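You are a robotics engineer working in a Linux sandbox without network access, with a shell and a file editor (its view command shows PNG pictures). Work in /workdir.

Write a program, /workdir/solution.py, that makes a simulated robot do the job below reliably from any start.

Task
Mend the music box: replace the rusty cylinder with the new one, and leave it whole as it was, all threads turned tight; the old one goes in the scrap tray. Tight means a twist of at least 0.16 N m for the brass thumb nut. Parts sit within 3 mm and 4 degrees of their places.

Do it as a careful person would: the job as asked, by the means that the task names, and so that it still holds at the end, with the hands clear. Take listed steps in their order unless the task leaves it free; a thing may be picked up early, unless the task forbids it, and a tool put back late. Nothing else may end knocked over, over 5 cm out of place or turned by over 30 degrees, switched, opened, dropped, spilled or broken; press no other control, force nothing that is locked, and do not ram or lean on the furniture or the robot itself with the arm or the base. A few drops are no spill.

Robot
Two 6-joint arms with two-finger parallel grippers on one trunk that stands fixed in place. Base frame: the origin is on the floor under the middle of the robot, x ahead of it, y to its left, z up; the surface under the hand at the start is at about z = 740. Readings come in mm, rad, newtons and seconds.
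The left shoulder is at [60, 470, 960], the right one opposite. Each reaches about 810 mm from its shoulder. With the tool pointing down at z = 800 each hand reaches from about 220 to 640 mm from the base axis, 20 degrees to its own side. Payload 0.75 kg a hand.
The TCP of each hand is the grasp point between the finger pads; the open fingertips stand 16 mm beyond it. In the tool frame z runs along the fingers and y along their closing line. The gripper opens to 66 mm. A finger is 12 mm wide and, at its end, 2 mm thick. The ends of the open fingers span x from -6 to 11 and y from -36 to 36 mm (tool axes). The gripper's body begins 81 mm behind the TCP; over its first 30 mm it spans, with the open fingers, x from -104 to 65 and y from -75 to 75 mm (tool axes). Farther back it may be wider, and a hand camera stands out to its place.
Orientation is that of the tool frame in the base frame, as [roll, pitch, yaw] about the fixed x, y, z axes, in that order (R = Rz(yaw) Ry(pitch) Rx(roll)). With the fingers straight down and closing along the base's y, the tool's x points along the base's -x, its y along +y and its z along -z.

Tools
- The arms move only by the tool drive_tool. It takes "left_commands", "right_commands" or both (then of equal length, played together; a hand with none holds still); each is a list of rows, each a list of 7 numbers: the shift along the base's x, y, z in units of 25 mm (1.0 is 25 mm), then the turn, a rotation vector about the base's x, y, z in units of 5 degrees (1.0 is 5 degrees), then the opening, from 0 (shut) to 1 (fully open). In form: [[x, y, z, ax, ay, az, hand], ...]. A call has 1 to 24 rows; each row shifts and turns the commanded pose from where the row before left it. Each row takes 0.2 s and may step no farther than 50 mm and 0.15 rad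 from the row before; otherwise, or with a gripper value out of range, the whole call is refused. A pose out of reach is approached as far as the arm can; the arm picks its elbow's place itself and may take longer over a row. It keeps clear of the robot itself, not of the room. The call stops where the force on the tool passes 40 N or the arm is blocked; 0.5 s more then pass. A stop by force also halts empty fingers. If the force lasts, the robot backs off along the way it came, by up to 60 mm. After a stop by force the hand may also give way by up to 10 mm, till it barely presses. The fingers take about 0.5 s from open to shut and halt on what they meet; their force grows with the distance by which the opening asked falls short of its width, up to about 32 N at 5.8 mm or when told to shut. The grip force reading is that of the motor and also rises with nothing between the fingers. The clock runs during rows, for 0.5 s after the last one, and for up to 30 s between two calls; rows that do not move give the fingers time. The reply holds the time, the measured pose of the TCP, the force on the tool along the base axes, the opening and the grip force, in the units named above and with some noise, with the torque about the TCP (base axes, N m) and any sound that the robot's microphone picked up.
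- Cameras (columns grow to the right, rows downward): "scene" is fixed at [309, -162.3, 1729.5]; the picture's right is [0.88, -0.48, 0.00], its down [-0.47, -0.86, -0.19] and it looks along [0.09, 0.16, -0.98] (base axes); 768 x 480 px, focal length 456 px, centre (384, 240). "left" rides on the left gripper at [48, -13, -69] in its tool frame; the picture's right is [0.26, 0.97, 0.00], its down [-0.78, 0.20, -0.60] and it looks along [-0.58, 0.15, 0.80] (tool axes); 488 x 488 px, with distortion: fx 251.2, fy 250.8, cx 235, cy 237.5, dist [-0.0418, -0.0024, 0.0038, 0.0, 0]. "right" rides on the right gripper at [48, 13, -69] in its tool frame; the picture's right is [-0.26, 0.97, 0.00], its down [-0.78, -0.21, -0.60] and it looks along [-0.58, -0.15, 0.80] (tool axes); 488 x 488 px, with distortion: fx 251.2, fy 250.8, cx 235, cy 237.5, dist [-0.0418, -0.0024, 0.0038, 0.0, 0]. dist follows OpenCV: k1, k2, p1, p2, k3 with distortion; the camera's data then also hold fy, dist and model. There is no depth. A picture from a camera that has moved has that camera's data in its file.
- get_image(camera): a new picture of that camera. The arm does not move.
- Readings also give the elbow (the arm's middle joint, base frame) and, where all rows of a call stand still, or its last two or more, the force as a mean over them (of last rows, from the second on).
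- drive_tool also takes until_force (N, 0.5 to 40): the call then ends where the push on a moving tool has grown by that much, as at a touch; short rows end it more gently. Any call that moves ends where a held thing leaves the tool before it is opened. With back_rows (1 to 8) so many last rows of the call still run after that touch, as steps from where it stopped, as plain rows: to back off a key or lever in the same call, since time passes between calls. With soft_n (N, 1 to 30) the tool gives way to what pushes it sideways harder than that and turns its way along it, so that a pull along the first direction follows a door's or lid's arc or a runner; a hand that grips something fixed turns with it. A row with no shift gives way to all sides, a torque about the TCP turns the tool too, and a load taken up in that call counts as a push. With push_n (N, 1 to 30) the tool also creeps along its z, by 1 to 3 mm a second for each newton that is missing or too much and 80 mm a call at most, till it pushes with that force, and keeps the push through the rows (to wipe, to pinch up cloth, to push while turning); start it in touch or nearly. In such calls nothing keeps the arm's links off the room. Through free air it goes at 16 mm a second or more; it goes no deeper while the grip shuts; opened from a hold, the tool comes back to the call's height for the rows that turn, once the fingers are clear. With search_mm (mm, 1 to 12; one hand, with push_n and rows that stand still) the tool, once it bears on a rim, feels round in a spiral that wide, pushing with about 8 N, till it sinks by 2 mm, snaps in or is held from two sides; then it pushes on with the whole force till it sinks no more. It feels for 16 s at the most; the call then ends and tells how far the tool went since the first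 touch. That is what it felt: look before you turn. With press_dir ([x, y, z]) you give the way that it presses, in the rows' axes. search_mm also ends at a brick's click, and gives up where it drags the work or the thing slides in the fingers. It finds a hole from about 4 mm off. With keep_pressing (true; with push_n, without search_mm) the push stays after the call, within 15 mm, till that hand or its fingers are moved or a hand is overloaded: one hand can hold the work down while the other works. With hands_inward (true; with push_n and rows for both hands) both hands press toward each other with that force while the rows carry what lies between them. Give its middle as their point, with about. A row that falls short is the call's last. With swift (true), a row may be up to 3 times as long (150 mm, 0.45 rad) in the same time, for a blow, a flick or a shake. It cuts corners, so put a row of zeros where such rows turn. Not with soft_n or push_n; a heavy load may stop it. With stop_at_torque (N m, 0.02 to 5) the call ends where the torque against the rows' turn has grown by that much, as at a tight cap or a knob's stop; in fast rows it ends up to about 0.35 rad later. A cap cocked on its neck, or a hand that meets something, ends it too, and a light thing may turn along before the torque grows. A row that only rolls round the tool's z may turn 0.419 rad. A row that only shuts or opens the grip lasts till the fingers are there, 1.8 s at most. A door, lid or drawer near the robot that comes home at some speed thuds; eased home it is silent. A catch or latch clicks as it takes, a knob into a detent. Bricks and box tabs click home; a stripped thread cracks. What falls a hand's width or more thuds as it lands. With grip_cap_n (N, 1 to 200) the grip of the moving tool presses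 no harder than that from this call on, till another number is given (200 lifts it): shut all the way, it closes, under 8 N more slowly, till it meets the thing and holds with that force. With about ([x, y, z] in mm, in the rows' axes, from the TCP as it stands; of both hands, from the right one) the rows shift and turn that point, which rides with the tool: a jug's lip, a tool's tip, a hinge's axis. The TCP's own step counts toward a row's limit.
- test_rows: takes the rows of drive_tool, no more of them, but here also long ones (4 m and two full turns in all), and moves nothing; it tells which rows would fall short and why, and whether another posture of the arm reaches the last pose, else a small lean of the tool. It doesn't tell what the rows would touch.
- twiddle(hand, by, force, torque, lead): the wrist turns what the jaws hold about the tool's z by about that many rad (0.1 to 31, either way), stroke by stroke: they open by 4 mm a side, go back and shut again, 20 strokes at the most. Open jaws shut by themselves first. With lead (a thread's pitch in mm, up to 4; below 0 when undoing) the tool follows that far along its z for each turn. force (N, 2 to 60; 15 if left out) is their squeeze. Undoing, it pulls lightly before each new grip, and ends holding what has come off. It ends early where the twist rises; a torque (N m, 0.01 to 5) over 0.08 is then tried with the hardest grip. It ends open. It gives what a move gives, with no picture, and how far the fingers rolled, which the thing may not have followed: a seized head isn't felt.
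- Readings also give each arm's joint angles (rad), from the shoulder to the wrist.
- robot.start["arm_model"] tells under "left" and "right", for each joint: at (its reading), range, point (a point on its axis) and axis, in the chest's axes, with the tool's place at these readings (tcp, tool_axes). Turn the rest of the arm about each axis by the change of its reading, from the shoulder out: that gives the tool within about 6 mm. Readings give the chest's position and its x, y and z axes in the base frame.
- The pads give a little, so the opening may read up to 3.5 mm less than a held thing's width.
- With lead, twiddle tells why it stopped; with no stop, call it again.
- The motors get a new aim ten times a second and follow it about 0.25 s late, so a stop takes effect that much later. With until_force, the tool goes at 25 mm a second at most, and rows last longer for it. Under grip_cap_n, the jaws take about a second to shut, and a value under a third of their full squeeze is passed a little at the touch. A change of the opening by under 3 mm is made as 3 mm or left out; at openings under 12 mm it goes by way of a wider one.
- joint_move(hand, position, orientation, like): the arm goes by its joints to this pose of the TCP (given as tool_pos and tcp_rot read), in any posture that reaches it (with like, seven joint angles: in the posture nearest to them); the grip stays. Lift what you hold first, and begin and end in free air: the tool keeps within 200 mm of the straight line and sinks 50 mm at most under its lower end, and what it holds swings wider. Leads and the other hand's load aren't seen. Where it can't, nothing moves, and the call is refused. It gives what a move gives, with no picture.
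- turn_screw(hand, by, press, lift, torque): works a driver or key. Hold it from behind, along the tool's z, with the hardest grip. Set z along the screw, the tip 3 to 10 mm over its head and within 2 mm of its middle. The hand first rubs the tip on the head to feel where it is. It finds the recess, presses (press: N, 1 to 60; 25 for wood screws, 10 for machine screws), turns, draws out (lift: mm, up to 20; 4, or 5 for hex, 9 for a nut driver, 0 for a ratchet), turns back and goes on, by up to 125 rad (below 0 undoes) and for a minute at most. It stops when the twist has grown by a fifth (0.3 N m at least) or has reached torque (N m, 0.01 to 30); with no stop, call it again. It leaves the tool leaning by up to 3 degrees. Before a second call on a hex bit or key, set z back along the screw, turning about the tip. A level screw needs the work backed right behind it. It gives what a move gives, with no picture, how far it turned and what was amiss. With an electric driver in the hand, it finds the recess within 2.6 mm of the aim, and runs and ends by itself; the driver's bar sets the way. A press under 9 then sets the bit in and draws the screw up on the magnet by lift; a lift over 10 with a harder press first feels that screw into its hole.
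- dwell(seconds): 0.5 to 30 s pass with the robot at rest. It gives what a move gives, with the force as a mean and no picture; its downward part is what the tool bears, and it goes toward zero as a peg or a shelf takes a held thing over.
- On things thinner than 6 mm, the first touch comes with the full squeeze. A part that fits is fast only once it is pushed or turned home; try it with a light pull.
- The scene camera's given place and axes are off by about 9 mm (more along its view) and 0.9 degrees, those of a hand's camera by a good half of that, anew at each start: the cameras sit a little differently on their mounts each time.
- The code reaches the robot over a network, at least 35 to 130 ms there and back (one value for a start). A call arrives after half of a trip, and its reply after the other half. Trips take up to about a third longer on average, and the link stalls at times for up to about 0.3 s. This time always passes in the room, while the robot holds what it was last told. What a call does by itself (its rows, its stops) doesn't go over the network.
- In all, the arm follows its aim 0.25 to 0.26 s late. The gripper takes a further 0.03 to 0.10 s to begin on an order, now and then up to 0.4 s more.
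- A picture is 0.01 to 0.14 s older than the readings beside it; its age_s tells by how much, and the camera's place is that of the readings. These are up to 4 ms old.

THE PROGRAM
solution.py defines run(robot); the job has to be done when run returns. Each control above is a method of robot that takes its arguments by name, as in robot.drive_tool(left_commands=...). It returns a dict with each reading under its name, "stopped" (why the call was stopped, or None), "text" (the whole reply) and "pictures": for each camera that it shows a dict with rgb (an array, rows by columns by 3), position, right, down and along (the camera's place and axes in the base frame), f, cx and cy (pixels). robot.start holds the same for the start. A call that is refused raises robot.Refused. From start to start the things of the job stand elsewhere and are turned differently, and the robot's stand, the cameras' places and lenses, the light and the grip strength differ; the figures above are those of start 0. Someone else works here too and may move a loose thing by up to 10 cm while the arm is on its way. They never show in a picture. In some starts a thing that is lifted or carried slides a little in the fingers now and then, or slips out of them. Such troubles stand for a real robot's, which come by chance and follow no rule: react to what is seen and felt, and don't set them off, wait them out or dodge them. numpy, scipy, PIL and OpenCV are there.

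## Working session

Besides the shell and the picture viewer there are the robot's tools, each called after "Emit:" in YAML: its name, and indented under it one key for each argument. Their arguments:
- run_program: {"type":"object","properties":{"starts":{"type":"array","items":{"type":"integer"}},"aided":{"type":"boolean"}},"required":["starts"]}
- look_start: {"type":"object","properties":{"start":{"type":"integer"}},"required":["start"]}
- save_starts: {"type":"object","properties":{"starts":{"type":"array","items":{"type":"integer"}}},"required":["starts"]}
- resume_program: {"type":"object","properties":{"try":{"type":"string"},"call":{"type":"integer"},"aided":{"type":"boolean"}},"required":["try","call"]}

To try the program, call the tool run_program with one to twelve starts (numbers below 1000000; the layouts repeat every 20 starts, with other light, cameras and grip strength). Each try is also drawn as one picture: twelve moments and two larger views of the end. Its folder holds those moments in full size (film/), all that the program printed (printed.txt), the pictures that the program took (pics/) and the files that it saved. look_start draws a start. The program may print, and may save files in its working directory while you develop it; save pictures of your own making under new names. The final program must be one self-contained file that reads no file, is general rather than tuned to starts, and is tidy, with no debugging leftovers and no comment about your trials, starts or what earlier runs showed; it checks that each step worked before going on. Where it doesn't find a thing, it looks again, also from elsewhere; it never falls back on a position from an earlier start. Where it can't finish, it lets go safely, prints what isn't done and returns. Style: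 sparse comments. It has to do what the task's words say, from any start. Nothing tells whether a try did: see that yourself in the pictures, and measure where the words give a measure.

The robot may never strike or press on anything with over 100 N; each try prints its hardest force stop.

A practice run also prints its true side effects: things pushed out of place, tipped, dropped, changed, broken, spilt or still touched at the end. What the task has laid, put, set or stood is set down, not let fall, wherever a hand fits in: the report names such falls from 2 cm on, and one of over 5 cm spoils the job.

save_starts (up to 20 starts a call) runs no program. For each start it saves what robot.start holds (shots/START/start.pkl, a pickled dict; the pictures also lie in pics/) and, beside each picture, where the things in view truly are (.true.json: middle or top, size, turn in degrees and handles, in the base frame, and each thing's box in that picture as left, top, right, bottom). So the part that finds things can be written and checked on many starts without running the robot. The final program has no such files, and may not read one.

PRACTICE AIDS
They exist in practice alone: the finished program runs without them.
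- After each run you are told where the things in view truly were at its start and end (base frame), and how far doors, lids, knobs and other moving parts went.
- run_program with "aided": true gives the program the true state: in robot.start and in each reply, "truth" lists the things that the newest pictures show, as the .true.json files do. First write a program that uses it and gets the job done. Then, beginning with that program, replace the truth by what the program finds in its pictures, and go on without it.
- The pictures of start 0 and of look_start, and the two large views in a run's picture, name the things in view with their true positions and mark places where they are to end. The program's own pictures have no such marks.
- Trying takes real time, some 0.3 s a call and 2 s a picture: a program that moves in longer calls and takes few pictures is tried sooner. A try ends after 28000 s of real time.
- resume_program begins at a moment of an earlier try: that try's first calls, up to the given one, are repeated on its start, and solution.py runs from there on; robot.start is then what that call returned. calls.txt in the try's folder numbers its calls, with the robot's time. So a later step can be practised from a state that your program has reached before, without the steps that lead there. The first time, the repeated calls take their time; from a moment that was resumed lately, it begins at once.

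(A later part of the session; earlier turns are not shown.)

```bash
cd /workdir; cat src/b_arm.py
```

```text
CAMERA_MOUNT = {
    'left': Pose((47.5, -12.8, -70.0), nearest_rotation(
        [[0.255, -0.776, -0.577], [0.967, 0.205, 0.152], [0.0, -0.596, 0.803]])),
    'right': Pose((47.5, 12.8, -69.2), nearest_rotation(
        [[-0.256, -0.776, -0.576], [0.967, -0.205, -0.154], [0.001, -0.596, 0.803]])),
}
# Errors of an arm: joint zeros, foot, camera mount, sag, and a remainder that depends on the posture.
ERROR_SD = np.r_[0.015, 0.01, 0.01, 0.06, 0.03, 0.04, 8, 8, 4, 0.004, 0.006, 0.02,
                 5, 5, 5, 0.007, 0.007, 0.007, 0.005, 0.005, 0.5, 0.5, 0.4, 0.0015, 0.0015, 0.001]
FRICTION_BAND = np.array([3.2, 12.0, 9.0, 2.0, 3.5, 3.0]) * 1e-3
DROOP = np.array([0, -14.0, -8.0, 0, 0, 0]) * 1e-3
LEAST_STEP = np.array([1.0, 3.0, 3.0, 1.5, 1.5, 1.5]) * 1e-3
# Outlines of an open finger's end: the tip's edge, the pad's front edge, the back.
FINGER_FAR = [((0, 0, 15.25), (7.5, 0, 15.25)), ((-2.45, 0, 13), (-9.7, 0, -20)), ((8.4, 2.5, 13), (12.1, 10, -5))]
FINGER_NEAR = [((0, 0, 14.45), (7.5, 0, 14.1)), ((-1.6, 0, 13), (-4.15, 0, -20)), ((8.6, 2.5, 13), (12.35, 10, -5))]


class Arm:
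    def __init__(self, cell, name):
        self.cell, self.name = cell, name
        start = cell.reading
        model = start['arm_model'][name]
        chest = Pose(start['chest position'], nearest_rotation(np.array(start['chest axes']).T))
        self.zero = np.array(model['at'])[JOINTS]
        self.limits = np.array(model['range'])[JOINTS]
        self.points = chest(np.array(model['point'])[JOINTS])
        self.axes = unit(np.array(model['axis'])[JOINTS]) @ chest.R.T
        self.home = chest * Pose(model['tcp'], nearest_rotation(np.array(model['tool_axes']).T))
        self.errors, self.cov = np.zeros(26), np.diag(ERROR_SD ** 2)
        self.q = self.zero.copy()
        self.bias = np.zeros(6)
        self.read()
        self.q_seen, self.slack = self.q.copy(), np.zeros(6)
        self.grip = 1.0
        self.aim_R = np.diag([-1.0, 1, -1])

    def get(self, what):
        return self.cell.reading[f'{self.name}_{what}']

    @property
    def opening(self):
        return float(self.get('opening'))

    def read(self):
        self.read_pose = Pose(self.get('tool_pos'), Rotation.from_euler('xyz', self.get('tcp_rot')).as_matrix())
        self.q = self.solve(self.read_pose.moved(self.bias), np.array(self.get('joint angles'))[JOINTS], self.chain)

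    def chain(self, q):
        """Nominal tool pose in the base frame, and its Jacobian."""
        link, axes, points = Pose(), [], []
        for axis, point, angle in zip(self.axes, self.points, q - self.zero):
            axes.append(link.R @ axis)
            points.append(link(point))
            R = rot(axis * angle)
            link = link * Pose(point - R @ point, R)
        tool, axes = link * self.home, np.array(axes)
        return tool, np.vstack([np.cross(axes, tool.p - np.array(points)).T, axes.T])

    def true_chain(self, q, errors=None):
        """True tool pose in the mat's frame, and its Jacobian."""
        x = self.errors if errors is None else errors
        lever = self.chain(q)[1][2] / 400
        tool, J = self.chain(q + x[:6] + np.r_[0, x[18:20] * lever[1:3], 0, 0, 0])
        foot = Pose(self.points[1])
        frame = self.cell.base * foot.moved(x[6:12]) * foot.inv()
        return (frame * tool).moved(x[20:]), np.vstack([frame.R @ J[:3], frame.R @ J[3:]])

    def mount(self, errors=None):
        return CAMERA_MOUNT[self.name].moved((self.errors if errors is None else errors)[12:18])

    @property
    def pose(self):
        return self.true_chain(self.q)[0]

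    @property
    def foot(self):
        return self.cell.base(self.points[1] + self.errors[6:9])[:2]

    def stretch(self, pose):
        """How far the wrist is from the shoulder with the tool at this pose."""
        return np.linalg.norm(pose((0, 0, -200)) - self.cell.base(self.points[1] + self.errors[6:9]))

    def bearing(self, point):
        return np.arctan2(*(point[:2] - self.foot)[::-1])

    def solve(self, pose, q, chain):
        q = q.copy()
        for _ in range(40):
            tool, J = chain(q)
            e = pose.minus(tool)
            if np.abs(e * [1, 1, 1, 200, 200, 200]).max() < 0.005:
                break
            W = np.array([1, 1, 1, 200, 200, 200])[:, None] * J
            step = np.linalg.solve(W.T @ W + 20 * np.eye(6), W.T @ (e * [1, 1, 1, 200, 200, 200]))
            q += step / max(1.0, np.abs(step).max() / 0.4)
            q[2] = max(q[2], 0.1)
        return q

    def joints_for(self, pose):
        """Joint readings that bring the true tool to this pose, or None if out of reach."""
        if self.stretch(pose) > 600:
            return None
        turn = (-1 if self.name == 'left' else 1) * wrap(self.bearing(pose.p) - self.cell.base.yaw)
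        seed = np.array([turn, 0.5, 1.5, 0.0, 1.1, turn])
        tool, J = self.true_chain(seed)
        seed[5] += wrap(pose.yaw - tool.yaw) * np.sign(J[5, 5])
        q = self.solve(pose, seed, self.true_chain)
        q[5] = wrap(q[5])
        miss = pose.minus(self.true_chain(q)[0])
        inside = np.all(q > self.limits[:, 0] + 0.06) and np.all(q < self.limits[:, 1] - 0.06)
        return q if inside and q[2] > 0.4 and np.linalg.norm(miss[:3]) < 0.5 else None

    def call(self, method, **arguments):
        self.cell.reading = getattr(self.cell.robot, method)(**arguments)
        self.read()
        return self.cell.reading

    def drive(self, rows, **options):
        for row in rows:
            self.aim_R = rot(np.radians(5) * np.array(row[3:])) @ self.aim_R
        rows = [[float(v) for v in row] + [float(self.grip)] for row in rows]
        return self.call('drive_tool', **{f'{self.name}_commands': rows}, **options)

    def rest(self, rows=2, **options):
        return self.drive(np.zeros((rows, 6)), **options)

    def follow(self, path, loaded=False, **options):
        """Plays commanded poses (base frame); tells why it stopped, if it did.

        A joint trails its command by its friction, so the command is known from the joint and its slack."""
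        before, q_aim = self.q.copy(), self.q + DROOP + self.slack
        aim = self.chain(q_aim)[0]
        path = split_steps(aim, path)
        for i in range(0, len(path), 24):
            part, last = path[i:i + 24], self.q.copy()
            rows = [b.minus(a) / np.r_[[25.0] * 3, [np.radians(5)] * 3] for a, b in zip([aim] + part, part)]
            stopped = self.drive(rows, **options)['stopped']
            if stopped:
                self.slack = np.zeros(6)
                return stopped
            aim = part[-1]
        lag = self.solve(aim, self.q, self.chain) - self.q - DROOP
        moved = self.q - (last if len(path) % 24 > 3 else before)
        self.slack = lag if loaded else np.where(np.abs(moved) > 2 * LEAST_STEP, FRICTION_BAND * np.sign(moved),
                                                 np.clip(lag, -FRICTION_BAND, FRICTION_BAND))
        return None

    def ease(self, shift):
        """Shifts the command alone, to take back a push."""
        self.drive([np.r_[shift / 25, 0, 0, 0]])

    def relax(self):
        """Takes the command back to where the tool is, so that it presses on nothing."""
        self.follow([self.chain(self.q + DROOP)[0]], loaded=True)

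    def steer(self, goal, step=25.0, turn=0.13, **options):
        """Goes straight to these joint readings, leading each joint by its friction."""
        change = goal - self.q
        lead = DROOP + FRICTION_BAND * np.sign(change) * (np.abs(change) > LEAST_STEP / 2)
        a, b = self.chain(self.q)[0], self.chain(goal)[0]
        sweep = np.linalg.norm(b.minus(a)[3:]) if abs(change[5]) < 2 else np.abs(change[[0, 4, 5]]).sum()
        n = int(np.ceil(max(np.linalg.norm(b.p - a.p) / step, sweep / turn, 1)))
        pace = np.r_[0.4, np.ones(n - 1), 0.5, 0.15] if n > 2 else np.ones(n)
        path = []
        for t in np.cumsum(pace) / pace.sum():
            between = self.q + t * change
            q = self.solve(Pose(a.p + t * (b.p - a.p), self.chain(between)[0].R), between, self.chain)
            path.append(self.chain(q + lead)[0])
        return self.follow(path, **options)

    def move(self, pose, **options):
        goal = self.joints_for(pose)
        if goal is None:
            raise Failed(f'the {self.name} hand cannot reach {np.round(pose.p)}')
        return self.steer(goal, **options)

    def settle(self, pose, tolerance=(0.4, 0.4, 1.5, 0.008, 0.008, 0.004), tries=8):
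        """Works the tool onto a pose, moving only the joints that can take the small steps."""
        scale = np.array(tolerance)
        for _ in range(tries):
            tool, J = self.true_chain(self.q)
            e, J = pose.minus(tool) / scale, J / scale[:, None]
            if np.abs(e).max() < 1:
                return True
            best = (np.inf, None)
            for chosen in itertools.product((False, True), repeat=6):
                chosen, step = np.array(chosen), np.zeros(6)
                if chosen.any():
                    step[chosen] = np.linalg.lstsq(J[:, chosen], e, rcond=None)[0]
                    step = np.sign(step) * np.maximum(np.abs(step), LEAST_STEP)
                    cost = np.sum((e - J @ step) ** 2) + np.sum((J * LEAST_STEP * chosen * 0.5) ** 2)
                    best = min(best, (cost, step), key=lambda item: item[0])
            if self.steer(self.q + best[1]):
                return False
        return np.abs(pose.minus(self.pose) / scale).max() < 1

    def roll(self, angle, step=0.4, **options):
        """Turns the tool about its own axis, counterclockwise as seen from behind it."""
        n = int(np.ceil(abs(angle) / step))
        row = np.r_[0, 0, 0, -self.aim_R[:, 2] * angle / n / np.radians(5)]
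        for i in range(0, n, 24):
            stopped = self.drive([row] * min(n - i, 24), **options)['stopped']
            if stopped:
                break
        self.slack[5] = FRICTION_BAND[5] * np.sign(angle)
        return stopped

    def set_grip(self, width, **options):
        self.grip = float(np.clip(width / FULL_OPEN, 0, 1))
        self.rest(1, **options)

    def absorb(self, H, residual, noise):
        gain = self.cov @ H.T @ np.linalg.inv(H @ self.cov @ H.T + noise)
        self.errors += gain @ residual
        self.cov -= gain @ H @ self.cov
        self.cov = (self.cov + self.cov.T) / 2

    def camera(self, q, errors=None):
        return self.true_chain(q, errors)[0] * self.mount(errors)

    def camera_slopes(self, q):
        pose = self.camera(q)
        return np.array([self.camera(q, self.errors + 1e-3 * s).minus(pose) for s in np.diag(ERROR_SD)]).T / (
            1e-3 * ERROR_SD)

    def snap(self):
        view = View(self.cell.robot.get_image(camera=self.name)['pictures'][self.name])
        tool = view.given * CAMERA_MOUNT[self.name].inv()
        view.q = self.solve(tool, self.q, self.chain)
        view.tool, view.opening = tool * CAMERA_MOUNT[self.name] * self.mount().inv(), self.opening
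        view.mask_fingers()
        self.bias += 0.3 * (tool.minus(self.read_pose) - self.bias)
        self.q = view.q.copy()
        return view

    def forget(self, q):
        """Lets the part of the errors that depends on the posture fade, as the arm has moved."""
        keep = np.exp(-np.linalg.norm(q - self.q_seen) / 0.6 - 0.03)
        fade = np.r_[np.ones(20), np.full(6, keep)]
        self.errors *= fade
        self.cov = self.cov * np.outer(fade, fade) + np.diag((1 - fade ** 2) * ERROR_SD ** 2)
        self.cov[[6, 7, 11], [6, 7, 11]] += np.array([0.05, 0.05, 1e-4]) ** 2
        self.q_seen = q

    def learn(self, view, measured, info):
        noise = np.linalg.inv(info + 1e-9 * np.eye(6)) + np.diag([0.1, 0.1, 0.1, 4e-4, 4e-4, 4e-4]) ** 2
        errors, cov = self.errors.copy(), self.cov.copy()
        for _ in range(2):
            H = self.camera_slopes(view.q)
            residual = measured.minus(self.camera(view.q)) + H @ (self.errors - errors)
            self.errors, self.cov = errors.copy(), cov.copy()
            self.absorb(H, residual, noise)

    def look(self):
        """Takes a picture, finds the camera's true pose on the mat's grid, and learns from it."""
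        view = self.snap()
        self.forget(view.q)
        guess, H = self.camera(view.q), self.camera_slopes(view.q)
        spread = H @ self.cov @ H.T + np.diag([1.5, 1.5, 1.5, 0.005, 0.005, 0.005]) ** 2
        rays, normals = grid_points(view)
        fit = (guess, None, 0, 0.0)
        if len(rays) > 100:
            fit = fit_grid(rays, normals, guess, guess, np.linalg.inv(spread), view.f[0])
            if fit[3] < 0.8 and len(rays) > 500:
                coarse = search_grid(rays, normals, guess)
                other = fit_grid(rays, normals, coarse, guess, np.linalg.inv(spread) / 25, view.f[0])
                fit = max(fit, other, key=lambda item: item[2])
        measured, info, count, share = fit
        view.on_grid = count > 100 and share > 0.7
        view.stat = (count, share, measured.minus(guess))
        if view.on_grid:
            jump = measured.minus(guess)
            if jump @ np.linalg.solve(H @ self.cov @ H.T + np.linalg.inv(info + 1e-9 * np.eye(6)), jump) > 40:
                self.cov[20:, 20:] += np.diag(jump ** 2)
            self.learn(view, measured, info)
        view.tool = self.true_chain(view.q)[0]
        view.pose = view.tool * self.mount()
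        return view

    def calibrate_mount(self, view, image, least):
        """Finds where the camera sits on the hand from the outlines of the open fingers."""
        grey = np.log(image.mean(2) + 25)
        points, owners = [], []
        for side in (1, -1):
            lines = FINGER_NEAR if (side < 0) == (self.name == 'left') else FINGER_FAR
            for (a, b), n in zip(lines, (8, 24, 20)):
                points.append((np.linspace(a, b, n) + [0, self.opening / 2, 0]) * [1, side, 1])
                owners.append([3, side * (self.opening / 2 + 2), 4])

        def outline(shift):
            view.pose = self.mount().moved(shift)
            uv = [view.project(p) for p in points]
            normals = [unit((a[-1] - a[0])[::-1] * [-1, 1]) for a in uv]
            normals = [n * np.sign(n @ (a.mean(0) - view.project(o))) for n, a, o in zip(normals, uv, owners)]
            return np.vstack(uv), np.vstack([np.tile(n, (len(a), 1)) for n, a in zip(normals, uv)])

        world_pose = view.pose
        uv, normals = outline(np.zeros(3))
        slopes = np.stack([outline(d)[0] - uv for d in np.eye(3)], -1)
        shifts = np.array(list(itertools.product(np.arange(-15, 15.1, 1.0), repeat=3)))
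        moved = uv[::3] + np.einsum('nij,sj->sni', slopes[::3], shifts)
        contrast = view.sample(moved + 2 * normals[::3], grey) - view.sample(moved - 2 * normals[::3], grey)
        shift = shifts[np.clip(contrast, -0.3, 0.3).mean(1).argmax()]
        for reach in (5, 3, 2, 2):
            uv, normals = outline(shift)
            J = np.stack([((outline(shift + d)[0] - uv) * normals).sum(1) for d in np.eye(3)], -1)
            steps = np.arange(-reach, reach + 0.01, 0.25)
            profile = view.sample(uv[:, None] + steps[:, None] * normals[:, None], image).mean(2)
            slope = cv2.GaussianBlur(np.gradient(profile, axis=1), (9, 1), 2)
            e = steps[slope.argmax(1)]
            w = (slope.max(1) > 1) / (1 + (e / (0.3 * reach)) ** 2) ** 2
            shift = shift + np.linalg.solve(J.T @ (J * w[:, None]) + 0.01 * np.eye(3), J.T @ (w * e))
        view.pose = world_pose
        good = (np.abs(e) < 0.8) & (slope.max(1) > 1)
        self.mount_stat = (self.mount().p + shift, good.mean())
        if good.mean() < least or min(good[:52].mean(), good[52:].mean()) < 0.4:
            return False
        self.absorb(np.eye(26)[12:15], shift, np.diag([0.3, 0.25, 0.4]) ** 2)
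        return True


def split_steps(start, path):
    out = []
    for pose in path:
        d = pose.minus(start)
        n = int(np.ceil(max(np.linalg.norm(d[:3]) / 48, np.linalg.norm(d[3:]) / 0.145, 1)))
        out += [start.moved(d * (i + 1) / n) for i in range(n)]
        start = pose
    return out


class Cell:
    """The robot with its two arms, located on the mat. The mat's grid is the world frame."""

    def __init__(self, robot):
        self.robot, self.reading = robot, robot.start
        self.base = Pose((-400, -40, 0))
        self.arms = self.left, self.right = Arm(self, 'left'), Arm(self, 'right')

    def locate(self):
        """Looks at the board with each hand to place the robot on it, and calibrates the hand cameras."""
        views = []
        for arm, side in ((self.left, 1), (self.right, -1)):
            brightest, placed = View(self.robot.start['pictures'][arm.name]).smooth, []
            for n, (x, y, z) in enumerate(((280, 340, 1030), (300, 230, 1040), (260, 400, 1060), (330, 170, 1000),
                                           (330, 300, 980))):
                arm.move(self.base * hand_down((x, side * y + 40, z), 0, -0.2))
                arm.rest()
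                view = arm.snap()
                brightest = np.maximum(brightest, view.smooth)
                placed += [view] if self.place(arm, view) else []
                if n and placed and arm.calibrate_mount(view, brightest, 0.8 if n < 2 else 0.66):
                    break
            else:
                raise Failed(f'the {arm.name} hand does not find the craft board')
            if arm is self.left:
                self.base = self.base.moved(np.r_[(placed[0].pose.p - arm.camera(placed[0].q).p)[:2], 0])
            for view in placed:
                arm.forget(view.q)
                arm.learn(view, view.pose, view.info)
                view.tool = view.pose * arm.mount().inv()
            views += placed
        return views

    def place(self, arm, view):
        """Finds a camera's pose from the board's grid and border alone."""
        rays, normals = grid_points(view)
        if len(rays) < 500:
            return False
        guess = arm.camera(view.q)
        view.pose, view.info, _, share = fit_grid(
            rays, normals, search_grid(rays, normals, guess), guess, np.eye(6) * 1e-3, view.f[0])
        shift, border = mat_offset(view)
        view.pose = view.pose.moved(shift)
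        return share > 0.8 and border > 50 and (arm is self.left or np.abs(view.pose.p - guess.p).max() < 70)
```

```bash
cd /workdir; cat src/c_sight.py src/d_parts.py
```

```text
class Shape:
    """A part in its own axes: convex solids that hide things, and the edges it is known by."""

    def __init__(self):
        self.solids, self.points, self.tangents, self.flanks = [], [], [], []
        self.skin = np.zeros((0, 3))

    def solid(self, corners):
        hull = ConvexHull(corners)
        self.solids.append(np.unique(hull.equations.round(6), axis=0))
        pairs = {tuple(sorted(pair)) for face in hull.simplices for pair in itertools.combinations(face, 2)}
        skin = np.vstack([self.skin] + [np.linspace(a, b, int(np.linalg.norm(b - a) / 5) + 2)
                                        for a, b in hull.points[np.array(sorted(pairs))]])
        self.skin = skin[np.unique(np.round(skin / 2.5), axis=0, return_index=True)[1]]
        return self

    def box(self, xs, ys, zs):
        return self.solid(list(itertools.product(xs, ys, zs)))

    def line(self, a, b, gap=2.0):
        a, b = np.array(a, float), np.array(b, float)
        n = max(int(np.linalg.norm(b - a) / gap), 2)
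        self.points += list(a + (b - a) * ((np.arange(n) + 0.5) / n)[:, None])
        self.tangents += [unit(b - a)] * n
        return self

    def frame(self, xs, ys, z, cut=0.5, gap=2.0):
        for x in xs:
            self.line((x, ys[0] + cut, z), (x, ys[1] - cut, z), gap)
        for y in ys:
            self.line((xs[0] + cut, y, z), (xs[1] - cut, y, z), gap)
        return self

    def block(self, xs, ys, zs, gap=2.0, foot=False):
        self.box(xs, ys, zs).frame(xs, ys, zs[1], gap=gap)
        for x, y in itertools.product(xs, ys):
            self.line((x, y, zs[0] + 0.5), (x, y, zs[1] - 0.5), gap)
        return self.frame(xs, ys, zs[0], gap=gap) if foot else self

    def ring(self, centre, radius, axis=2, gap=1.5):
        out = spokes(axis, max(int(2 * np.pi * radius / gap), 12))
        self.points += list(centre + radius * out)
        self.tangents += list(np.cross(np.eye(3)[axis], out))
        return self

    def drum(self, a, b, radius, ends=(0, 1), gap=1.5):
        a, b = np.array(a, float), np.array(b, float)
        axis = np.abs(b - a).argmax()
        self.solid(np.vstack([a + radius * spokes(axis, 16), b + radius * spokes(axis, 16)]))
        self.flanks.append((a, b, radius, gap))
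        for end in ends:
            self.ring((a, b)[end], radius, axis, gap)
        return self

    def edges(self, eye):
        """Edge points and their directions, as seen from eye."""
        flanks = Shape()
        for a, b, radius, gap in self.flanks:
            axis = unit(b - a)
            out = eye - a - axis * ((eye - a) @ axis)
            k = radius / max(np.linalg.norm(out), 1e-6)
            for side in (1, -1) if k < 0.9 else ():
                d = radius * (k * unit(out) + side * np.sqrt(1 - k * k) * np.cross(axis, unit(out)))
                flanks.line(a + d, b + d, gap)
        return np.array(self.points + flanks.points), np.array(self.tangents + flanks.tangents)

    def hides(self, points, eye, margin=-0.25):
        hidden = np.zeros(len(points), bool)
        for faces in self.solids:
            start = points @ faces[:, :3].T + faces[:, 3] - margin
            rate = (eye - points) @ faces[:, :3].T
            t = -start / np.where(np.abs(rate) < 1e-9, 1e-9, rate)
            hidden |= np.where(rate <= -1e-9, t, 0).max(1) < np.minimum(np.where(rate > -1e-9, t, 1).min(1), 1)
        return hidden

    def distance(self, points):
        """At most the distance from each point to the shape; below zero inside it."""
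        starts = np.cumsum([0] + [len(faces) for faces in self.solids[:-1]])
        faces = np.vstack(self.solids)
        return np.maximum.reduceat(points @ faces[:, :3].T + faces[:, 3], starts, axis=1).min(1)


def clearance(movers, things, enough=40.0):
    """The least gap between two lists of (shape, pose), up to enough."""
    least = enough
    for pair in itertools.product(movers, things):
        for (a, at), (b, where) in (pair, pair[::-1]):
            points = (where.inv() * at)(a.skin)
            points = points[np.all((points > b.skin.min(0) - enough) & (points < b.skin.max(0) + enough), axis=1)]
            if len(points):
                least = min(least, b.distance(points).min())
    return least


def spokes(axis, n):
    a = 2 * np.pi * np.arange(n) / n
    return np.roll(np.c_[np.zeros(n), np.cos(a), np.sin(a)], axis, 1)


@functools.lru_cache(None)
def hand_shape(opening, whole=True):
    shape = Shape()
    for corners in finger_corners(opening):
        shape.solid(corners)
    if whole:
        shape.box((-104, 65), (-75, 75), (-81, -180)).box((25, 75), (-38, 38), (-52, -81))
    return shape


class Sighting:
    """The visible edges of a part in one view, with the picture's contrast across each."""

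    def __init__(self, view, shape, pose, others, reach):
        eye = view.pose.p
        points, tangents = shape.edges(pose.inv()(eye))
        world = pose(points)
        uv = view.project(world)
        keep = view.contains(uv, 4) & (unit(world - eye) @ view.pose.R[:, 2] > 0.45)
        keep[keep] = ~shape.hides(points[keep], pose.inv()(eye))
        fingers = (hand_shape(round(view.opening), False), view.tool, 0.3)
        for other, where, margin in [(s, p, -0.25) for s, p in others] + [fingers]:
            keep[keep] = ~other.hides(where.inv()(world[keep]), where.inv()(eye), margin)
        self.view, self.points, self.uv = view, points[keep], uv[keep]
        along = view.project(pose(self.points + 0.1 * tangents[keep])) - self.uv
        self.normals = unit(along[:, ::-1] * [-1, 1])
        self.steps = np.arange(-reach, reach + 0.01, 0.5)
        self.contrast = np.zeros((len(self.points), len(self.steps)))
        if len(self.points):
            across = self.uv[:, None] + np.arange(-reach - 1.5, reach + 1.51, 0.5)[:, None] * self.normals[:, None]
            profile = sum(view.sample(across + k * unit(along)[:, None]) for k in (-1.5, 0, 1.5)) / 3
            step = (profile[:, 6:] + profile[:, 5:-1] + profile[:, 4:-2]
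                    - profile[:, :-6] - profile[:, 1:-5] - profile[:, 2:-4]) / 3
            across = across[:, 3:-3]
            self.contrast = np.linalg.norm(step, axis=2) / view.sample(across, view.light) * view.contains(across, 1)

    def offsets(self, pose):
        return ((self.view.project(pose(self.points)) - self.uv) * self.normals).sum(1)

    def slopes(self, pose):
        at = self.offsets(pose)
        return np.stack([(self.offsets(pose.moved(d * 1e-3)) - at) * 1e3 for d in np.eye(6)], 1)

    def peaks(self):
        c = self.contrast
        left, mid, right = c[:, :-2], c[:, 1:-1], c[:, 2:]
        is_peak = (mid > left) & (mid >= right) & (mid > 0.06)
        where = self.steps[1:-1] + 0.25 * (left - right) / np.minimum(left - 2 * mid + right, -1e-6)
        return where, is_peak * mid / (mid + 0.15)


class Fit:
    """A part's pose as matched to its edges in some views, with how well it matches."""

    def __init__(self, views, shape, guess, spread, others=(), axes=None):
        """spread: how far the guess may be off, in x, y, z and about them (the given or the outer axes)."""
        basis = np.kron(np.eye(2), np.eye(3) if axes is None else axes) * np.array(spread, float)
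        basis = basis[:, np.array(spread) > 0]
        self.pose, self.share, self.count = guess, 0.0, 0
        x = self.search(views, shape, others, basis)
        for widths in ((2.0, 1.5, 1.2), (1.0, 0.8, 0.8)):
            self.pose = guess.moved(basis @ x)
            seen = [Sighting(view, shape, self.pose, others, 4) for view in views]
            where, strength = [np.vstack(a) for a in zip(*[s.peaks() for s in seen])]
            J, x0 = np.vstack([s.slopes(self.pose) for s in seen]) @ basis, x.copy()
            for width in np.repeat(widths, 3):
                e = where - (J @ (x - x0))[:, None]
                w = strength * np.exp(-0.5 * (e / width) ** 2)
                w /= w.sum(1, keepdims=True) + 0.25
                info = J.T @ (J * w.sum(1)[:, None]) + np.eye(len(x))
                x = x + np.linalg.solve(info, J.T @ (w * e).sum(1) - x)
        self.pose = guess.moved(basis @ x)
        self.hits = (strength * np.exp(-0.5 * (e / 0.8) ** 2)).max(1, initial=0)
        self.count, self.share = len(e), self.hits.sum() / max(len(e), 10)
        self.sd = np.sqrt(np.diag(basis @ np.linalg.inv(info) @ basis.T))

    def search(self, views, shape, others, basis):
        """Tries poses all over the spread, closing in on the best."""
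        seen = [Sighting(view, shape, self.pose, others, 1) for view in views]
        J = np.vstack([s.slopes(self.pose) for s in seen]) @ basis
        n = basis.shape[1]
        if len(J) < 10:
            return np.zeros(n)
        reach = int(np.clip(1.5 * np.linalg.norm(J, axis=1).max(), 4, 60))
        contrast = np.vstack([Sighting(view, shape, self.pose, others, reach).contrast for view in views])
        every = max(len(J) // 250, 1)
        contrast, J = (contrast / (contrast + 0.2))[::every].astype(np.float32), J[::every]
        rng, rows = np.random.default_rng(0), np.arange(len(J))
        xs = np.vstack([np.zeros(n), rng.uniform(-1.2, 1.2, (1500, n))])
        for size in (0.25, 0.12, 0.06, 0.03, 0):
            blurred = cv2.GaussianBlur(contrast, (0, 0), max(size * reach / 2, 1.0), sigmaY=0.01)
            index = np.clip(np.round(2 * (xs @ J.T + reach)).astype(int), 0, 4 * reach)
            score = blurred[rows, index].mean(1) - 0.01 * (xs ** 2).sum(1)
            best = xs[np.argsort(-score)[:20]]
            xs = np.vstack([best, (best + size * rng.normal(size=(30, 20, n)) * 0.7).reshape(-1, n)])
        return best[0]


def edge_map(views, xs, ys, z):
    """Seen from above at one level: how strong an edge is for each of eight directions."""
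    X, Y = np.meshgrid(xs, ys, indexing='ij')
    points = np.dstack([X, Y, np.full_like(X, z)])
    total, weight = np.zeros((8,) + X.shape, np.float32), np.zeros(X.shape, np.float32)
    for view in views:
        uv = view.project(points)
        rays = unit(points - view.pose.p)
        seen = view.sees(uv) & (rays @ view.pose.R[:, 2] > 0.45) & (rays[..., 2] < -0.4)
        image, light = view.sample(uv), view.sample(uv, view.light)
        bare = cv2.erode(is_blue(image).astype(np.uint8), np.ones((3, 3), np.uint8)) > 0
        gx, gy = cv2.Sobel(image, -1, 0, 1) / 4, cv2.Sobel(image, -1, 1, 0) / 4
        r = np.array([np.linalg.norm(gx * np.cos(a) + gy * np.sin(a), axis=2) for a in np.arange(8) * np.pi / 8])
        r = np.maximum(r - 1.5 * np.roll(r, 4, 0), 0) / light * ~bare
        total += np.array([cv2.dilate(m, np.ones((2, 2), np.uint8)) for m in r / (r + 0.12)]) * seen
        weight += seen
    return np.array([cv2.GaussianBlur(m, (0, 0), 0.8) for m in (total + 0.002) / (weight + 0.01)])


def scan(views, shape, rest, low, high, period, count=6):
    """Likely poses, between two corners on the mat, of a part that lies like rest but for its yaw."""
    cell = 2.0
    eye = rest.inv()(rest.p + 1e4 * UP)
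    points, tangents = shape.edges(eye)
    up = rest.R.T @ UP
    keep = (np.abs(tangents @ up) < 0.5) & ~shape.hides(points, eye) & (shape.distance(points + 3 * up) > 0.3)
    every = max(keep.sum() // 90, 1)
    points, tangents = points[keep][::every] @ rest.R.T, tangents[keep][::every] @ rest.R.T
    pad = int(np.linalg.norm(points[:, :2], axis=1).max() / cell) + 2
    xs, ys = [np.arange(a - pad * cell, b + pad * cell, cell) for a, b in zip(low, high)]
    levels = np.round(points[:, 2] / 4)
    maps = {k: edge_map(views, xs, ys, rest.p[2] + points[levels == k, 2].mean()) for k in set(levels)}
    nx, ny = len(xs) - 2 * pad, len(ys) - 2 * pad
    yaws = np.linspace(0, period, max(int(period * pad / 2.5), 1), endpoint=False)
    scores = np.zeros((len(yaws), nx, ny), np.float32)
    for score, yaw in zip(scores, yaws):
        index = pad + np.round(points @ rot(yaw * UP).T / cell).astype(int)
        bins = np.round((np.arctan2(tangents[:, 1], tangents[:, 0]) + yaw) * 8 / np.pi + 4).astype(int) % 8
        for (i, j, _), k, direction in zip(index, levels, bins):
            score += maps[k][direction, i:i + nx, j:j + ny]
    poses = []
    for _ in range(count):
        k, i, j = np.unravel_index(scores.argmax(), scores.shape)
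        poses.append(Pose((xs[i + pad], ys[j + pad], rest.p[2]), rot(yaws[k] * UP) @ rest.R))
        near = np.abs(wrap(yaws - yaws[k], period)) < 0.3
        scores[near, max(i - 5, 0):i + 6, max(j - 5, 0):j + 6] = 0
    return poses
def case_shape():
    s = Shape().block((-118.5, 118.5), (-59.6, 59.6), (0, 37.5), 5).block((-112, 112), (-51.8, 51.8), (39, 45.2), 4)
    s.block((-33, 43), (-44, -2), (67.3, 69.3), 3).block((-33, 43), (-44, -24), (45, 67.3), 3)
    s.drum((-66, -28, 45), (-66, -28, 62), 16, gap=2.5).box((118, 143), (-20, 20), (2, 38))
    for k in (-1, 0, 1):
        s.ring(np.array([5.1 + 27 * k, -34, 69.8]), 3.4)
    for k in (-1, 1):
        s.block(sorted((47 * k, 93.7 * k)), (0.3, 23.7), (45, 72), 3, foot=True)
        s.drum((82 * k, 12, 72), (82 * k, 12, 84), 3, (), 1.0)
    return s


def cover_shape():
    s = Shape().block((-119.1, 119.1), (-59.1, 59.1), (0, 70), 4, foot=True)
    s.solids.clear()
    for k in (-1, 1):
        s.box(sorted((113 * k, 119.1 * k)), (-59.1, 59.1), (0, 70))
        s.box((-119.1, 119.1), sorted((53 * k, 59.1 * k)), (0, 70))
        s.box(sorted((104 * k, 119.1 * k)), (-59.1, 59.1), (65, 70))
        s.box((-119.1, 119.1), sorted((44 * k, 59.1 * k)), (65, 70))
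        s.frame(sorted((16 * k, 104 * k)), (-44, 44), 70, cut=7, gap=3)
    return s.box((-16, 16), (-59.1, 59.1), (65, 70)).drum((0, 0, 84), (0, 0, 91.5), 10, (1,), 1.0)


def bridge_shape():
    s = Shape().block((-53, 53), (-5.7, 5.7), (15.3, 23.5), foot=True)
    for k in (-1, 1):
        s.block(sorted((47.1 * k, 93.9 * k)), (-11.8, 11.8), (0.2, 4.6), foot=True)
        s.block(sorted((47.5 * k, 53 * k)), (-5.7, 5.7), (4.6, 23.5))
        s.ring(np.array([82 * k, 0, 4.8]), 3.5, gap=1.0)
    return s


def nut_shape():
    s = Shape().drum((0, 0, 16), (0, 0, 26), 13.1, (0,), 1.0).drum((0, 0, 0), (0, 0, 16), 7.3, (0,))
    s.solid(np.vstack([12.3 * spokes(2, 16) + 26.9 * UP, 20 * UP]))
    return s.ring(26.9 * UP, 12.3, gap=1.0).ring(26.9 * UP, 3.15, gap=0.6)


def cylinder_shape():
    s = Shape().drum((-33.5, 0, 0), (43.5, 0, 0), 12.8).drum((-45, 0, 0), (-40, 0, 0), 15.4)
    return s.drum((-58.5, 0, 0), (58.5, 0, 0), 3)


def tray_shape():
    s = Shape().box((-90, 90), (-50, 50), (0, 4)).frame((-94.5, 94.5), (-53.9, 53.9), 25, cut=14, gap=4)
    for out in spokes(2, 24):
        s.points.append(np.sign(out) * (80.5, 39.9, 0) + 14 * out + 25 * UP)
        s.tangents.append(np.cross(UP, out))
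    for k in (-1, 1):
        s.box(sorted((92 * k, 94 * k)), (-54, 54), (0, 25)).box((-94, 94), sorted((52 * k, 54 * k)), (0, 25))
    return s


def fittings_shape():
    """The cradles and pegs that are fixed on the board."""
    s = Shape()
    for x, y in itertools.product((-80, -20), (-177, -283)):
        s.box((x - 11.5, x + 11.5), (y - 5, y + 5), (MAT_Z, MAT_Z + 25))
    for y in (-45, 45):
        s.box((-94, -86), (y - 4, y + 4), (MAT_Z, MAT_Z + 9))
    return s


CASE, COVER, BRIDGE, NUT, CYLINDER = case_shape(), cover_shape(), bridge_shape(), nut_shape(), cylinder_shape()
TRAY, FITTINGS = tray_shape(), fittings_shape()
TRUNK = Shape().box((60, 185), (-640, 640), (740, 812))
BACKDROP = Shape().solid([(x, y, z) for x, z in ((190, 740), (325, 1040), (345, 740)) for y in (-270, 270)])
COVER_SEAT, BRIDGE_SEAT, CYLINDER_SEAT = Pose((0, 0, 39)), Pose((0, 12, 72)), Pose((0, 12, 68.3))
NUT_SEATS = [Pose((-82, 12, 77)), Pose((82, 12, 77))]
```

```bash
cd /workdir; cat src/e_bench.py
```

```text
class Slipped(Exception):
    """A held part has left the fingers."""


class Part:
    """A loose thing. It lies by itself or rides with a carrier: a hand or another part."""

    def __init__(self, name, shape, level, play, period, width=0.0, opening=FULL_OPEN):
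        self.name, self.shape, self.level, self.play, self.period = name, shape, level, play, period
        self.width, self.opening = width, opening
        self.carrier = self.local = None

    @property
    def pose(self):
        return self.carrier.pose * self.local if self.carrier else self.local

    def set(self, pose, carrier=None):
        self.carrier, self.local = carrier, carrier.pose.inv() * pose if carrier else pose

    def spread(self, size):
        lever = np.abs(self.shape.skin[:, 0]).max()
        return np.r_[size, size, self.play, size / lever if self.period else 0]


def backed(pose, distance):
    return pose * Pose((0, 0, -distance))


class Bench:
    """What is known of the things on the board, and how the hands get about among them."""

    def __init__(self, robot):
        self.cell = Cell(robot)
        self.case = Part('case', CASE, 0, (0.3, 0, 0), 2 * np.pi)
        self.cover = Part('cover', COVER, 0, (1, 0, 0), np.pi, 19.4, 46)
        self.bridge = Part('bridge', BRIDGE, 0, (0.5, 0, 0), np.pi, 11.4, 30)
        self.nuts = [Part('thumb nut', NUT, 0, (0.5, 0, 0), 0, 24.8, 44) for _ in NUT_SEATS]
        self.old = Part('rusty cylinder', CYLINDER, 14.3, (4, 0, 0.03), 2 * np.pi, 25.4, 38)
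        self.new = Part('new cylinder', CYLINDER, 14.3, (4, 0, 0.03), 2 * np.pi, 24.5, 38)
        self.tray = Part('scrap tray', TRAY, 0, (0.5, 0, 0), np.pi)
        self.parts = [self.case, self.cover, self.bridge, *self.nuts, self.old, self.new, self.tray]
        self.overviews = []

    def things(self, *without):
        fixed = [(FITTINGS, Pose()), (BACKDROP, Pose()), (TRUNK, self.cell.base)]
        return fixed + [(p.shape, p.pose) for p in self.parts if p.local and p not in without]

    def group(self, part):
        """The part with all that moves along with it."""
        root = self.case if part.carrier is self.case else part
        return [p for p in self.parts if root in (p, p.carrier)]

    def held(self, arm):
        return next((p for p in self.parts if p.carrier is arm), None)

    def fit(self, part, views, guess, spread, axes=None):
        shift = guess * part.pose.inv() if part.local else Pose()
        along = self.group(part) if part in (self.case, self.cover) else []
        things = [(p.shape, shift * p.pose if p in along else p.pose) for p in self.parts if p.local and p is not part]
        things.append((FITTINGS, Pose()))
        return Fit(views, part.shape, guess, spread, things, guess.R if axes is None else axes)

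    def search(self, part, views, centre, radius):
        """The best match for a part that lies on the board within radius of centre."""
        on_case = part is self.cover and (part.carrier is self.case or not part.local)
        level = part.level + on_case * COVER_SEAT.p[2]
        rest = Pose((0, 0, ground(centre) + level))
        guesses = scan(views, part.shape, rest, centre[:2] - radius, centre[:2] + radius, part.period or 0.1)
        guesses = [guess.raised(ground(guess.p) - ground(centre)) for guess in guesses]
        if part.period > np.pi:
            guesses += [guess * flat(0, 0, 0, np.pi) for guess in guesses[:2]]
        others = self.things(*self.group(part))[3:]
        fits = [self.fit(part, views, guess, part.spread(5)) for guess in guesses]
        fits = [f for f in fits if clearance([(part.shape, f.pose)], others) > -6]
        return max(fits, key=lambda f: f.share * min(f.count / 100, 1), default=None)

    def accept(self, part, fit, least=0.36):
        if fit is None or fit.share < least or fit.count < 40:
            return False
        pose = fit.pose
        if part.local and part.period == np.pi and abs(wrap(pose.yaw - part.pose.yaw)) > np.pi / 2:
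            pose = pose * flat(0, 0, 0, np.pi)
        if part.carrier is self.case:
            under = pose * part.local.inv()
            self.case.set(flat(*under.p[:2], self.case.pose.p[2], under.yaw))
        part.set(pose, part.carrier)
        return True

    def look_at(self, arm, point, distance, turn=0.0):
        """Takes a picture in which the point lies clear of the fingers."""
        heading = arm.bearing(point) + turn
        for lean in (-0.1, 0.1, 0.3, 0.5, 0.7):
            tool = hand_down((0, 0, 0), heading, lean)
            tool.p = point - distance * unit(tool.R @ (-0.33, 0, 1)) - tool(arm.mount().p)
            tool.p[2] = max(tool.p[2], 900)
            if arm.stretch(tool) < 570 and arm.joints_for(tool) is not None:
                arm.grip = 1.0
                self.travel(arm, tool)
                return [arm.look()]
        return []

    def find(self, arm, part, centre, radius, views=()):
        """Searches the given pictures for a part, then looks for it from one place after another."""
        views = list(views)
        if views and self.accept(part, self.search(part, views, centre, radius), 0.42):
            return
        for dx, dy, turn in ((0, 0, 0), (30, -70, 0.4), (30, 70, -0.4), (-80, 0, 0), (0, -170, 0), (0, 170, 0)):
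            views = views[-2:] + self.look_at(arm, centre + (dx, dy, 0), 280, turn)
            if views and self.accept(part, self.search(part, views, centre, radius + np.hypot(dx, dy)), 0.4):
                return
        raise Failed(f'the {part.name} is not to be found')

    def track(self, arm, part, size=4.0):
        """Looks at a resting part, or at the case it sits in. Tells how far it is from where it was thought to be."""
        part = part if part is self.cover else part.carrier or part
        view, before = arm.look(), part.pose
        fit = self.fit(part, [view], before, part.spread(size))
        if fit.share < 0.45:
            wide = self.fit(part, [view], before, part.spread(14))
            fit = wide if wide.share > fit.share + 0.04 else fit
        if fit.share < 0.42:
            far = self.search(part, [view], before.p, 120)
            fit = far if far and far.count > 60 and far.share > fit.share + 0.06 else fit
        if not self.accept(part, fit, 0.3):
            self.find(arm, part, before.p, 130)
            return np.inf
        return np.abs(part.pose(part.shape.skin) - before(part.shape.skin)).max()

    def feel(self, arm):
        part = self.held(arm)
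        if part and arm.opening < part.width - 5:
            part.set(part.pose)
            raise Slipped(part)

    def inspect(self, arm, view):
        """Finds how the held part sits in the fingers."""
        self.feel(arm)
        part = self.held(arm)
        twist = 0.015 * bool(part.period)
        spreads = [(2, 0.5, 2, 0.015, 0.04, twist), (8, 1, 7, 0.03, 0.3, twist)]
        fit = self.fit(part, [view], part.pose, spreads[0], view.tool.R)
        if fit.share < 0.45:
            wide = self.fit(part, [view], part.pose, spreads[1], view.tool.R)
            fit = wide if wide.share > fit.share + 0.04 else fit
        if fit.share > 0.25:
            part.set(fit.pose, arm)

    def route(self, arm, stops, q, movers):
        """The least gap on straight ways from joints q through these poses."""
        things, least = self.things(self.held(arm)), 40.0
        for stop in stops:
            a, goal = arm.true_chain(q)[0], arm.joints_for(stop)
            n = int(max(np.linalg.norm(stop.p - a.p) / 15, np.abs(goal - q).max() / 0.12)) + 2
            for t in np.linspace(0, 1, n):
                tool = Pose(a.p + t * (stop.p - a.p), arm.true_chain(q + t * (goal - q))[0].R)
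                least = min(least, clearance([(shape, tool * at) for shape, at in movers], things, 20))
            q = goal
        return least

    def travel(self, arm, goal):
        """Goes to a pose by the lowest way that keeps the hand and its load clear of everything."""
        if arm.joints_for(goal) is None:
            raise Failed(f'the {arm.name} hand cannot reach its work')
        part, start = self.held(arm), arm.pose
        movers = [(hand_shape(round(max(arm.opening, arm.grip * FULL_OPEN))), Pose())]
        movers += [(part.shape, part.local)] if part else []
        stops = [goal]
        if self.route(arm, stops, arm.q, movers) < 12:
            for level in np.arange(max(start.p[2], goal.p[2]), 1050, 12):
                stops = [self.above(arm, start, level), self.above(arm, goal, level), goal]
                if self.route(arm, stops[1:2], arm.joints_for(stops[0]), movers) > 14:
                    break
        for stop in stops:
            if np.abs(stop.minus(arm.pose) / [3, 3, 3, 0.02, 0.02, 0.02]).max() > 1:
                stopped = arm.move(stop, step=20.0 if part else 30.0)
                self.feel(arm)
                if stopped:
                    raise Failed(f'the {arm.name} hand was stopped on its way: {stopped}')

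    def above(self, arm, pose, level):
        """The pose lifted to a level, and drawn in as far as the arm's reach asks."""
        pose = pose.raised(level - pose.p[2])
        for _ in range(40):
            if arm.stretch(pose) < 594 and arm.joints_for(pose) is not None:
                return pose
            pose = pose.moved(np.r_[unit(arm.foot - pose.p[:2]) * (4 if arm.stretch(pose) > 400 else -4), 0])
        raise Failed(f'the {arm.name} hand finds no way')

    def retire(self, arm):
        arm.grip = 1.0
        self.travel(arm, self.cell.base * hand_down((300, 330 if arm is self.cell.left else -330, 1000), 0))

    def effort(self, arm, part, tool, opening, rise=50):
        """What speaks against a hand pose at a part: a stretched arm, or other things close to the hand."""
        q = arm.joints_for(tool)
        if q is None or arm.stretch(tool.raised(rise)) > 597:
            return np.inf
        gap = clearance([(hand_shape(round(opening)), tool)], self.things(part))
        return (max(arm.stretch(tool) - 540, 0) / 25) ** 2 + max(6 - gap, 0) ** 2 / 6 + max(abs(q[5]) - 2.7, 0) * 10

    def choose(self, arm, part, grips, then=()):
        """The best of the grips (cost, tool pose in the part's axes), here and at the poses to come."""
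        costs = [cost + sum(self.effort(arm, part, pose * grip, part.opening) for pose in (part.pose, *then))
                 for cost, grip in grips]
        if min(costs) > 100:
            raise Failed(f'the {arm.name} hand cannot get at the {part.name}')
        return grips[int(np.argmin(costs))][1]

    def reach_for(self, arm, part, grips, then=()):
        """Puts the open fingers round a part, looking again on the way."""
        for _ in range(6):
            grip = self.choose(arm, part, grips, then)
            arm.grip = 1.0
            self.travel(arm, self.within_reach(arm, part.pose * grip, 60))
            if self.track(arm, part) > 10:
                continue
            arm.grip = part.opening / FULL_OPEN
            arm.move(backed(part.pose * grip, 26), step=12.0)
            if self.track(arm, part, 2.0) > 5:
                continue
            if arm.move(part.pose * grip, step=6.0, until_force=12) is None:
                arm.settle(part.pose * grip, (0.6, 0.6, 1.0, 0.01, 0.01, 0.008), 4)
                return grip
            arm.move(backed(part.pose * grip, 30))
        raise Failed(f'the {arm.name} hand does not get round the {part.name}')

    def within_reach(self, arm, tool, distance):
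        return self.above(arm, backed(tool, distance), backed(tool, distance).p[2])

    def close(self, arm, part):
        arm.set_grip(0)
        if abs(arm.opening - part.width) > 3:
            arm.rest()
        return abs(arm.opening - part.width) < 3

    def let_go(self, arm, part, pose=None, carrier=None):
        part.set(pose or part.pose, carrier)
        arm.set_grip(part.opening)
        arm.move(self.within_reach(arm, arm.pose, 35), step=12.0)

    def pick(self, arm, part, grips, then=(), rise=25):
        for _ in range(4):
            self.reach_for(arm, part, grips, then)
            if self.close(arm, part):
                part.set(part.pose, arm)
                self.inspect(arm, arm.look())
                return self.lift(arm, rise)
            self.let_go(arm, part, carrier=part.carrier)
        raise Failed(f'the fingers do not close on the {part.name}')

    def lift(self, arm, rise):
        start = arm.pose
        for height, step in ((min(rise, 16), 3.0), (rise, 12.0)):
            if start.p[2] + height > arm.pose.p[2] + 4:
                stopped = arm.move(start.raised(height), step=step)
                self.feel(arm)
                if stopped:
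                    raise Failed(f'the {self.held(arm).name} does not come free: {stopped}')

    def creep(self, arm, goal, stride=2.5, beyond=2.0):
        """Goes up or down to a pose in short steps, till the hand is held back. Tells how far is left."""
        way = np.sign(goal.p[2] - arm.pose.p[2])
        left, short = way * (goal.p[2] - arm.pose.p[2]), 0.0
        while short < 3.5 and left > 0.8 - beyond:
            step = min(stride, left + beyond)
            stopped = arm.move(goal.raised(-way * (left - step)))
            self.feel(arm)
            now = way * (goal.p[2] - arm.pose.p[2])
            short = short + step - (left - now) if left - now < 0.6 * step else 0.0
            left = now
            if stopped:
                break
        if short > 2:
            arm.ease(-way * (short - 2) * UP)
        return left

    def bare(self, points):
        """Whether the first pictures show plain table at these points."""
        seen = plain = 0
        for view in self.overviews:
            uv = view.project(points)
            colour, shown = view.sample(uv), view.sees(uv)
            seen += shown.sum()
            plain += (shown & (colour[:, 0] > 1.15 * colour[:, 2]) & (colour[:, 1] > colour[:, 2])).sum()
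        return seen > len(points) / 2 and plain > 0.93 * seen

    def free_spot(self, part, near, turns, holds, keep_free=()):
        """A roomy place near a point where the part can lie, and where each (arm, grips) can get at it."""
        things, skin = self.things(part) + list(keep_free), part.shape.skin
        taken = np.vstack([pose(shape.skin) for shape, pose in things])
        taken = cKDTree(taken[taken[:, 2] < MAT_Z + part.level + skin[:, 2].max() + 12, :2])
        outline = skin[::len(skin) // 40]
        ranked = []
        for x, y, turn in itertools.product(range(-170, 171, 12), range(-400, 600, 12), turns):
            if all(230 < np.hypot(*(arm.foot - (x, y))) < 570 for arm, _ in holds):
                spot = flat(x, y, ground((x, y)) + part.level, part.pose.yaw + turn)
                out = off_mat(spot(outline))
                if out.max() < -10 or (part is self.cover and out.min() > 12):
                    room = min(taken.query(spot(outline)[:, :2], distance_upper_bound=40)[0].min(),
                               np.abs(out).min() + 18)
                    cost = np.hypot(*(near[:2] - (x, y))) + 30 * abs(turn) + 0.3 * max(40 - room, 0) ** 2
                    ranked += [(cost, spot)] if room > 8 else []
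        best = (np.inf, None)
        for cost, spot in sorted(ranked, key=lambda item: item[0]):
            if cost < best[0] and clearance([(part.shape, spot)], things) > 6 and (
                    off_mat(spot.p) < 0 or self.bare(spot(outline * (1.1, 1.1, 0)))):
                for arm, grips in holds:
                    cost += 40 * min(self.effort(arm, part, spot * grip, part.opening + 14) for grip in grips)
                best = min(best, (cost, spot), key=lambda item: item[0])
        if best[1] is None:
            raise Failed(f'there is no room to put the {part.name} down')
        return best[1]

    def put(self, arm, part, spot):
        """Sets the held part down and lets go."""
        self.travel(arm, spot.raised(18) * part.local.inv())
        self.inspect(arm, arm.look())
        arm.move(spot.raised(6) * part.local.inv(), step=5.0)
        self.creep(arm, spot * part.local.inv())
        self.let_go(arm, part, flat(*part.pose.p[:2], spot.p[2], part.pose.yaw))
        arm.grip = 1.0
        arm.move(self.within_reach(arm, arm.pose, 25))
        self.track(arm, part)

    def seat(self, arm, part, seat, entry, clear, rest=0.0):
        """Lowers the held part onto its seat in the case. It enters at height entry and comes to rest at height rest."""
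        def goal(height):
            return (self.case.pose * seat).raised(height) * part.local.inv()

        def check(size):
            view = arm.look()
            self.inspect(arm, view)
            return self.accept(self.case, self.fit(self.case, [view], self.case.pose, self.case.spread(size)), 0.3)

        self.travel(arm, goal(clear))
        check(4.0)
        for attempt in range(5):
            arm.move(goal(entry + 5), step=10.0)
            check(2.0)
            arm.settle(goal(entry + 2.5), (0.35, 0.35, 1.2, 0.008, 0.008, 0.003))
            if self.creep(arm, goal(rest)) < 1.0:
                return True
        return False
```

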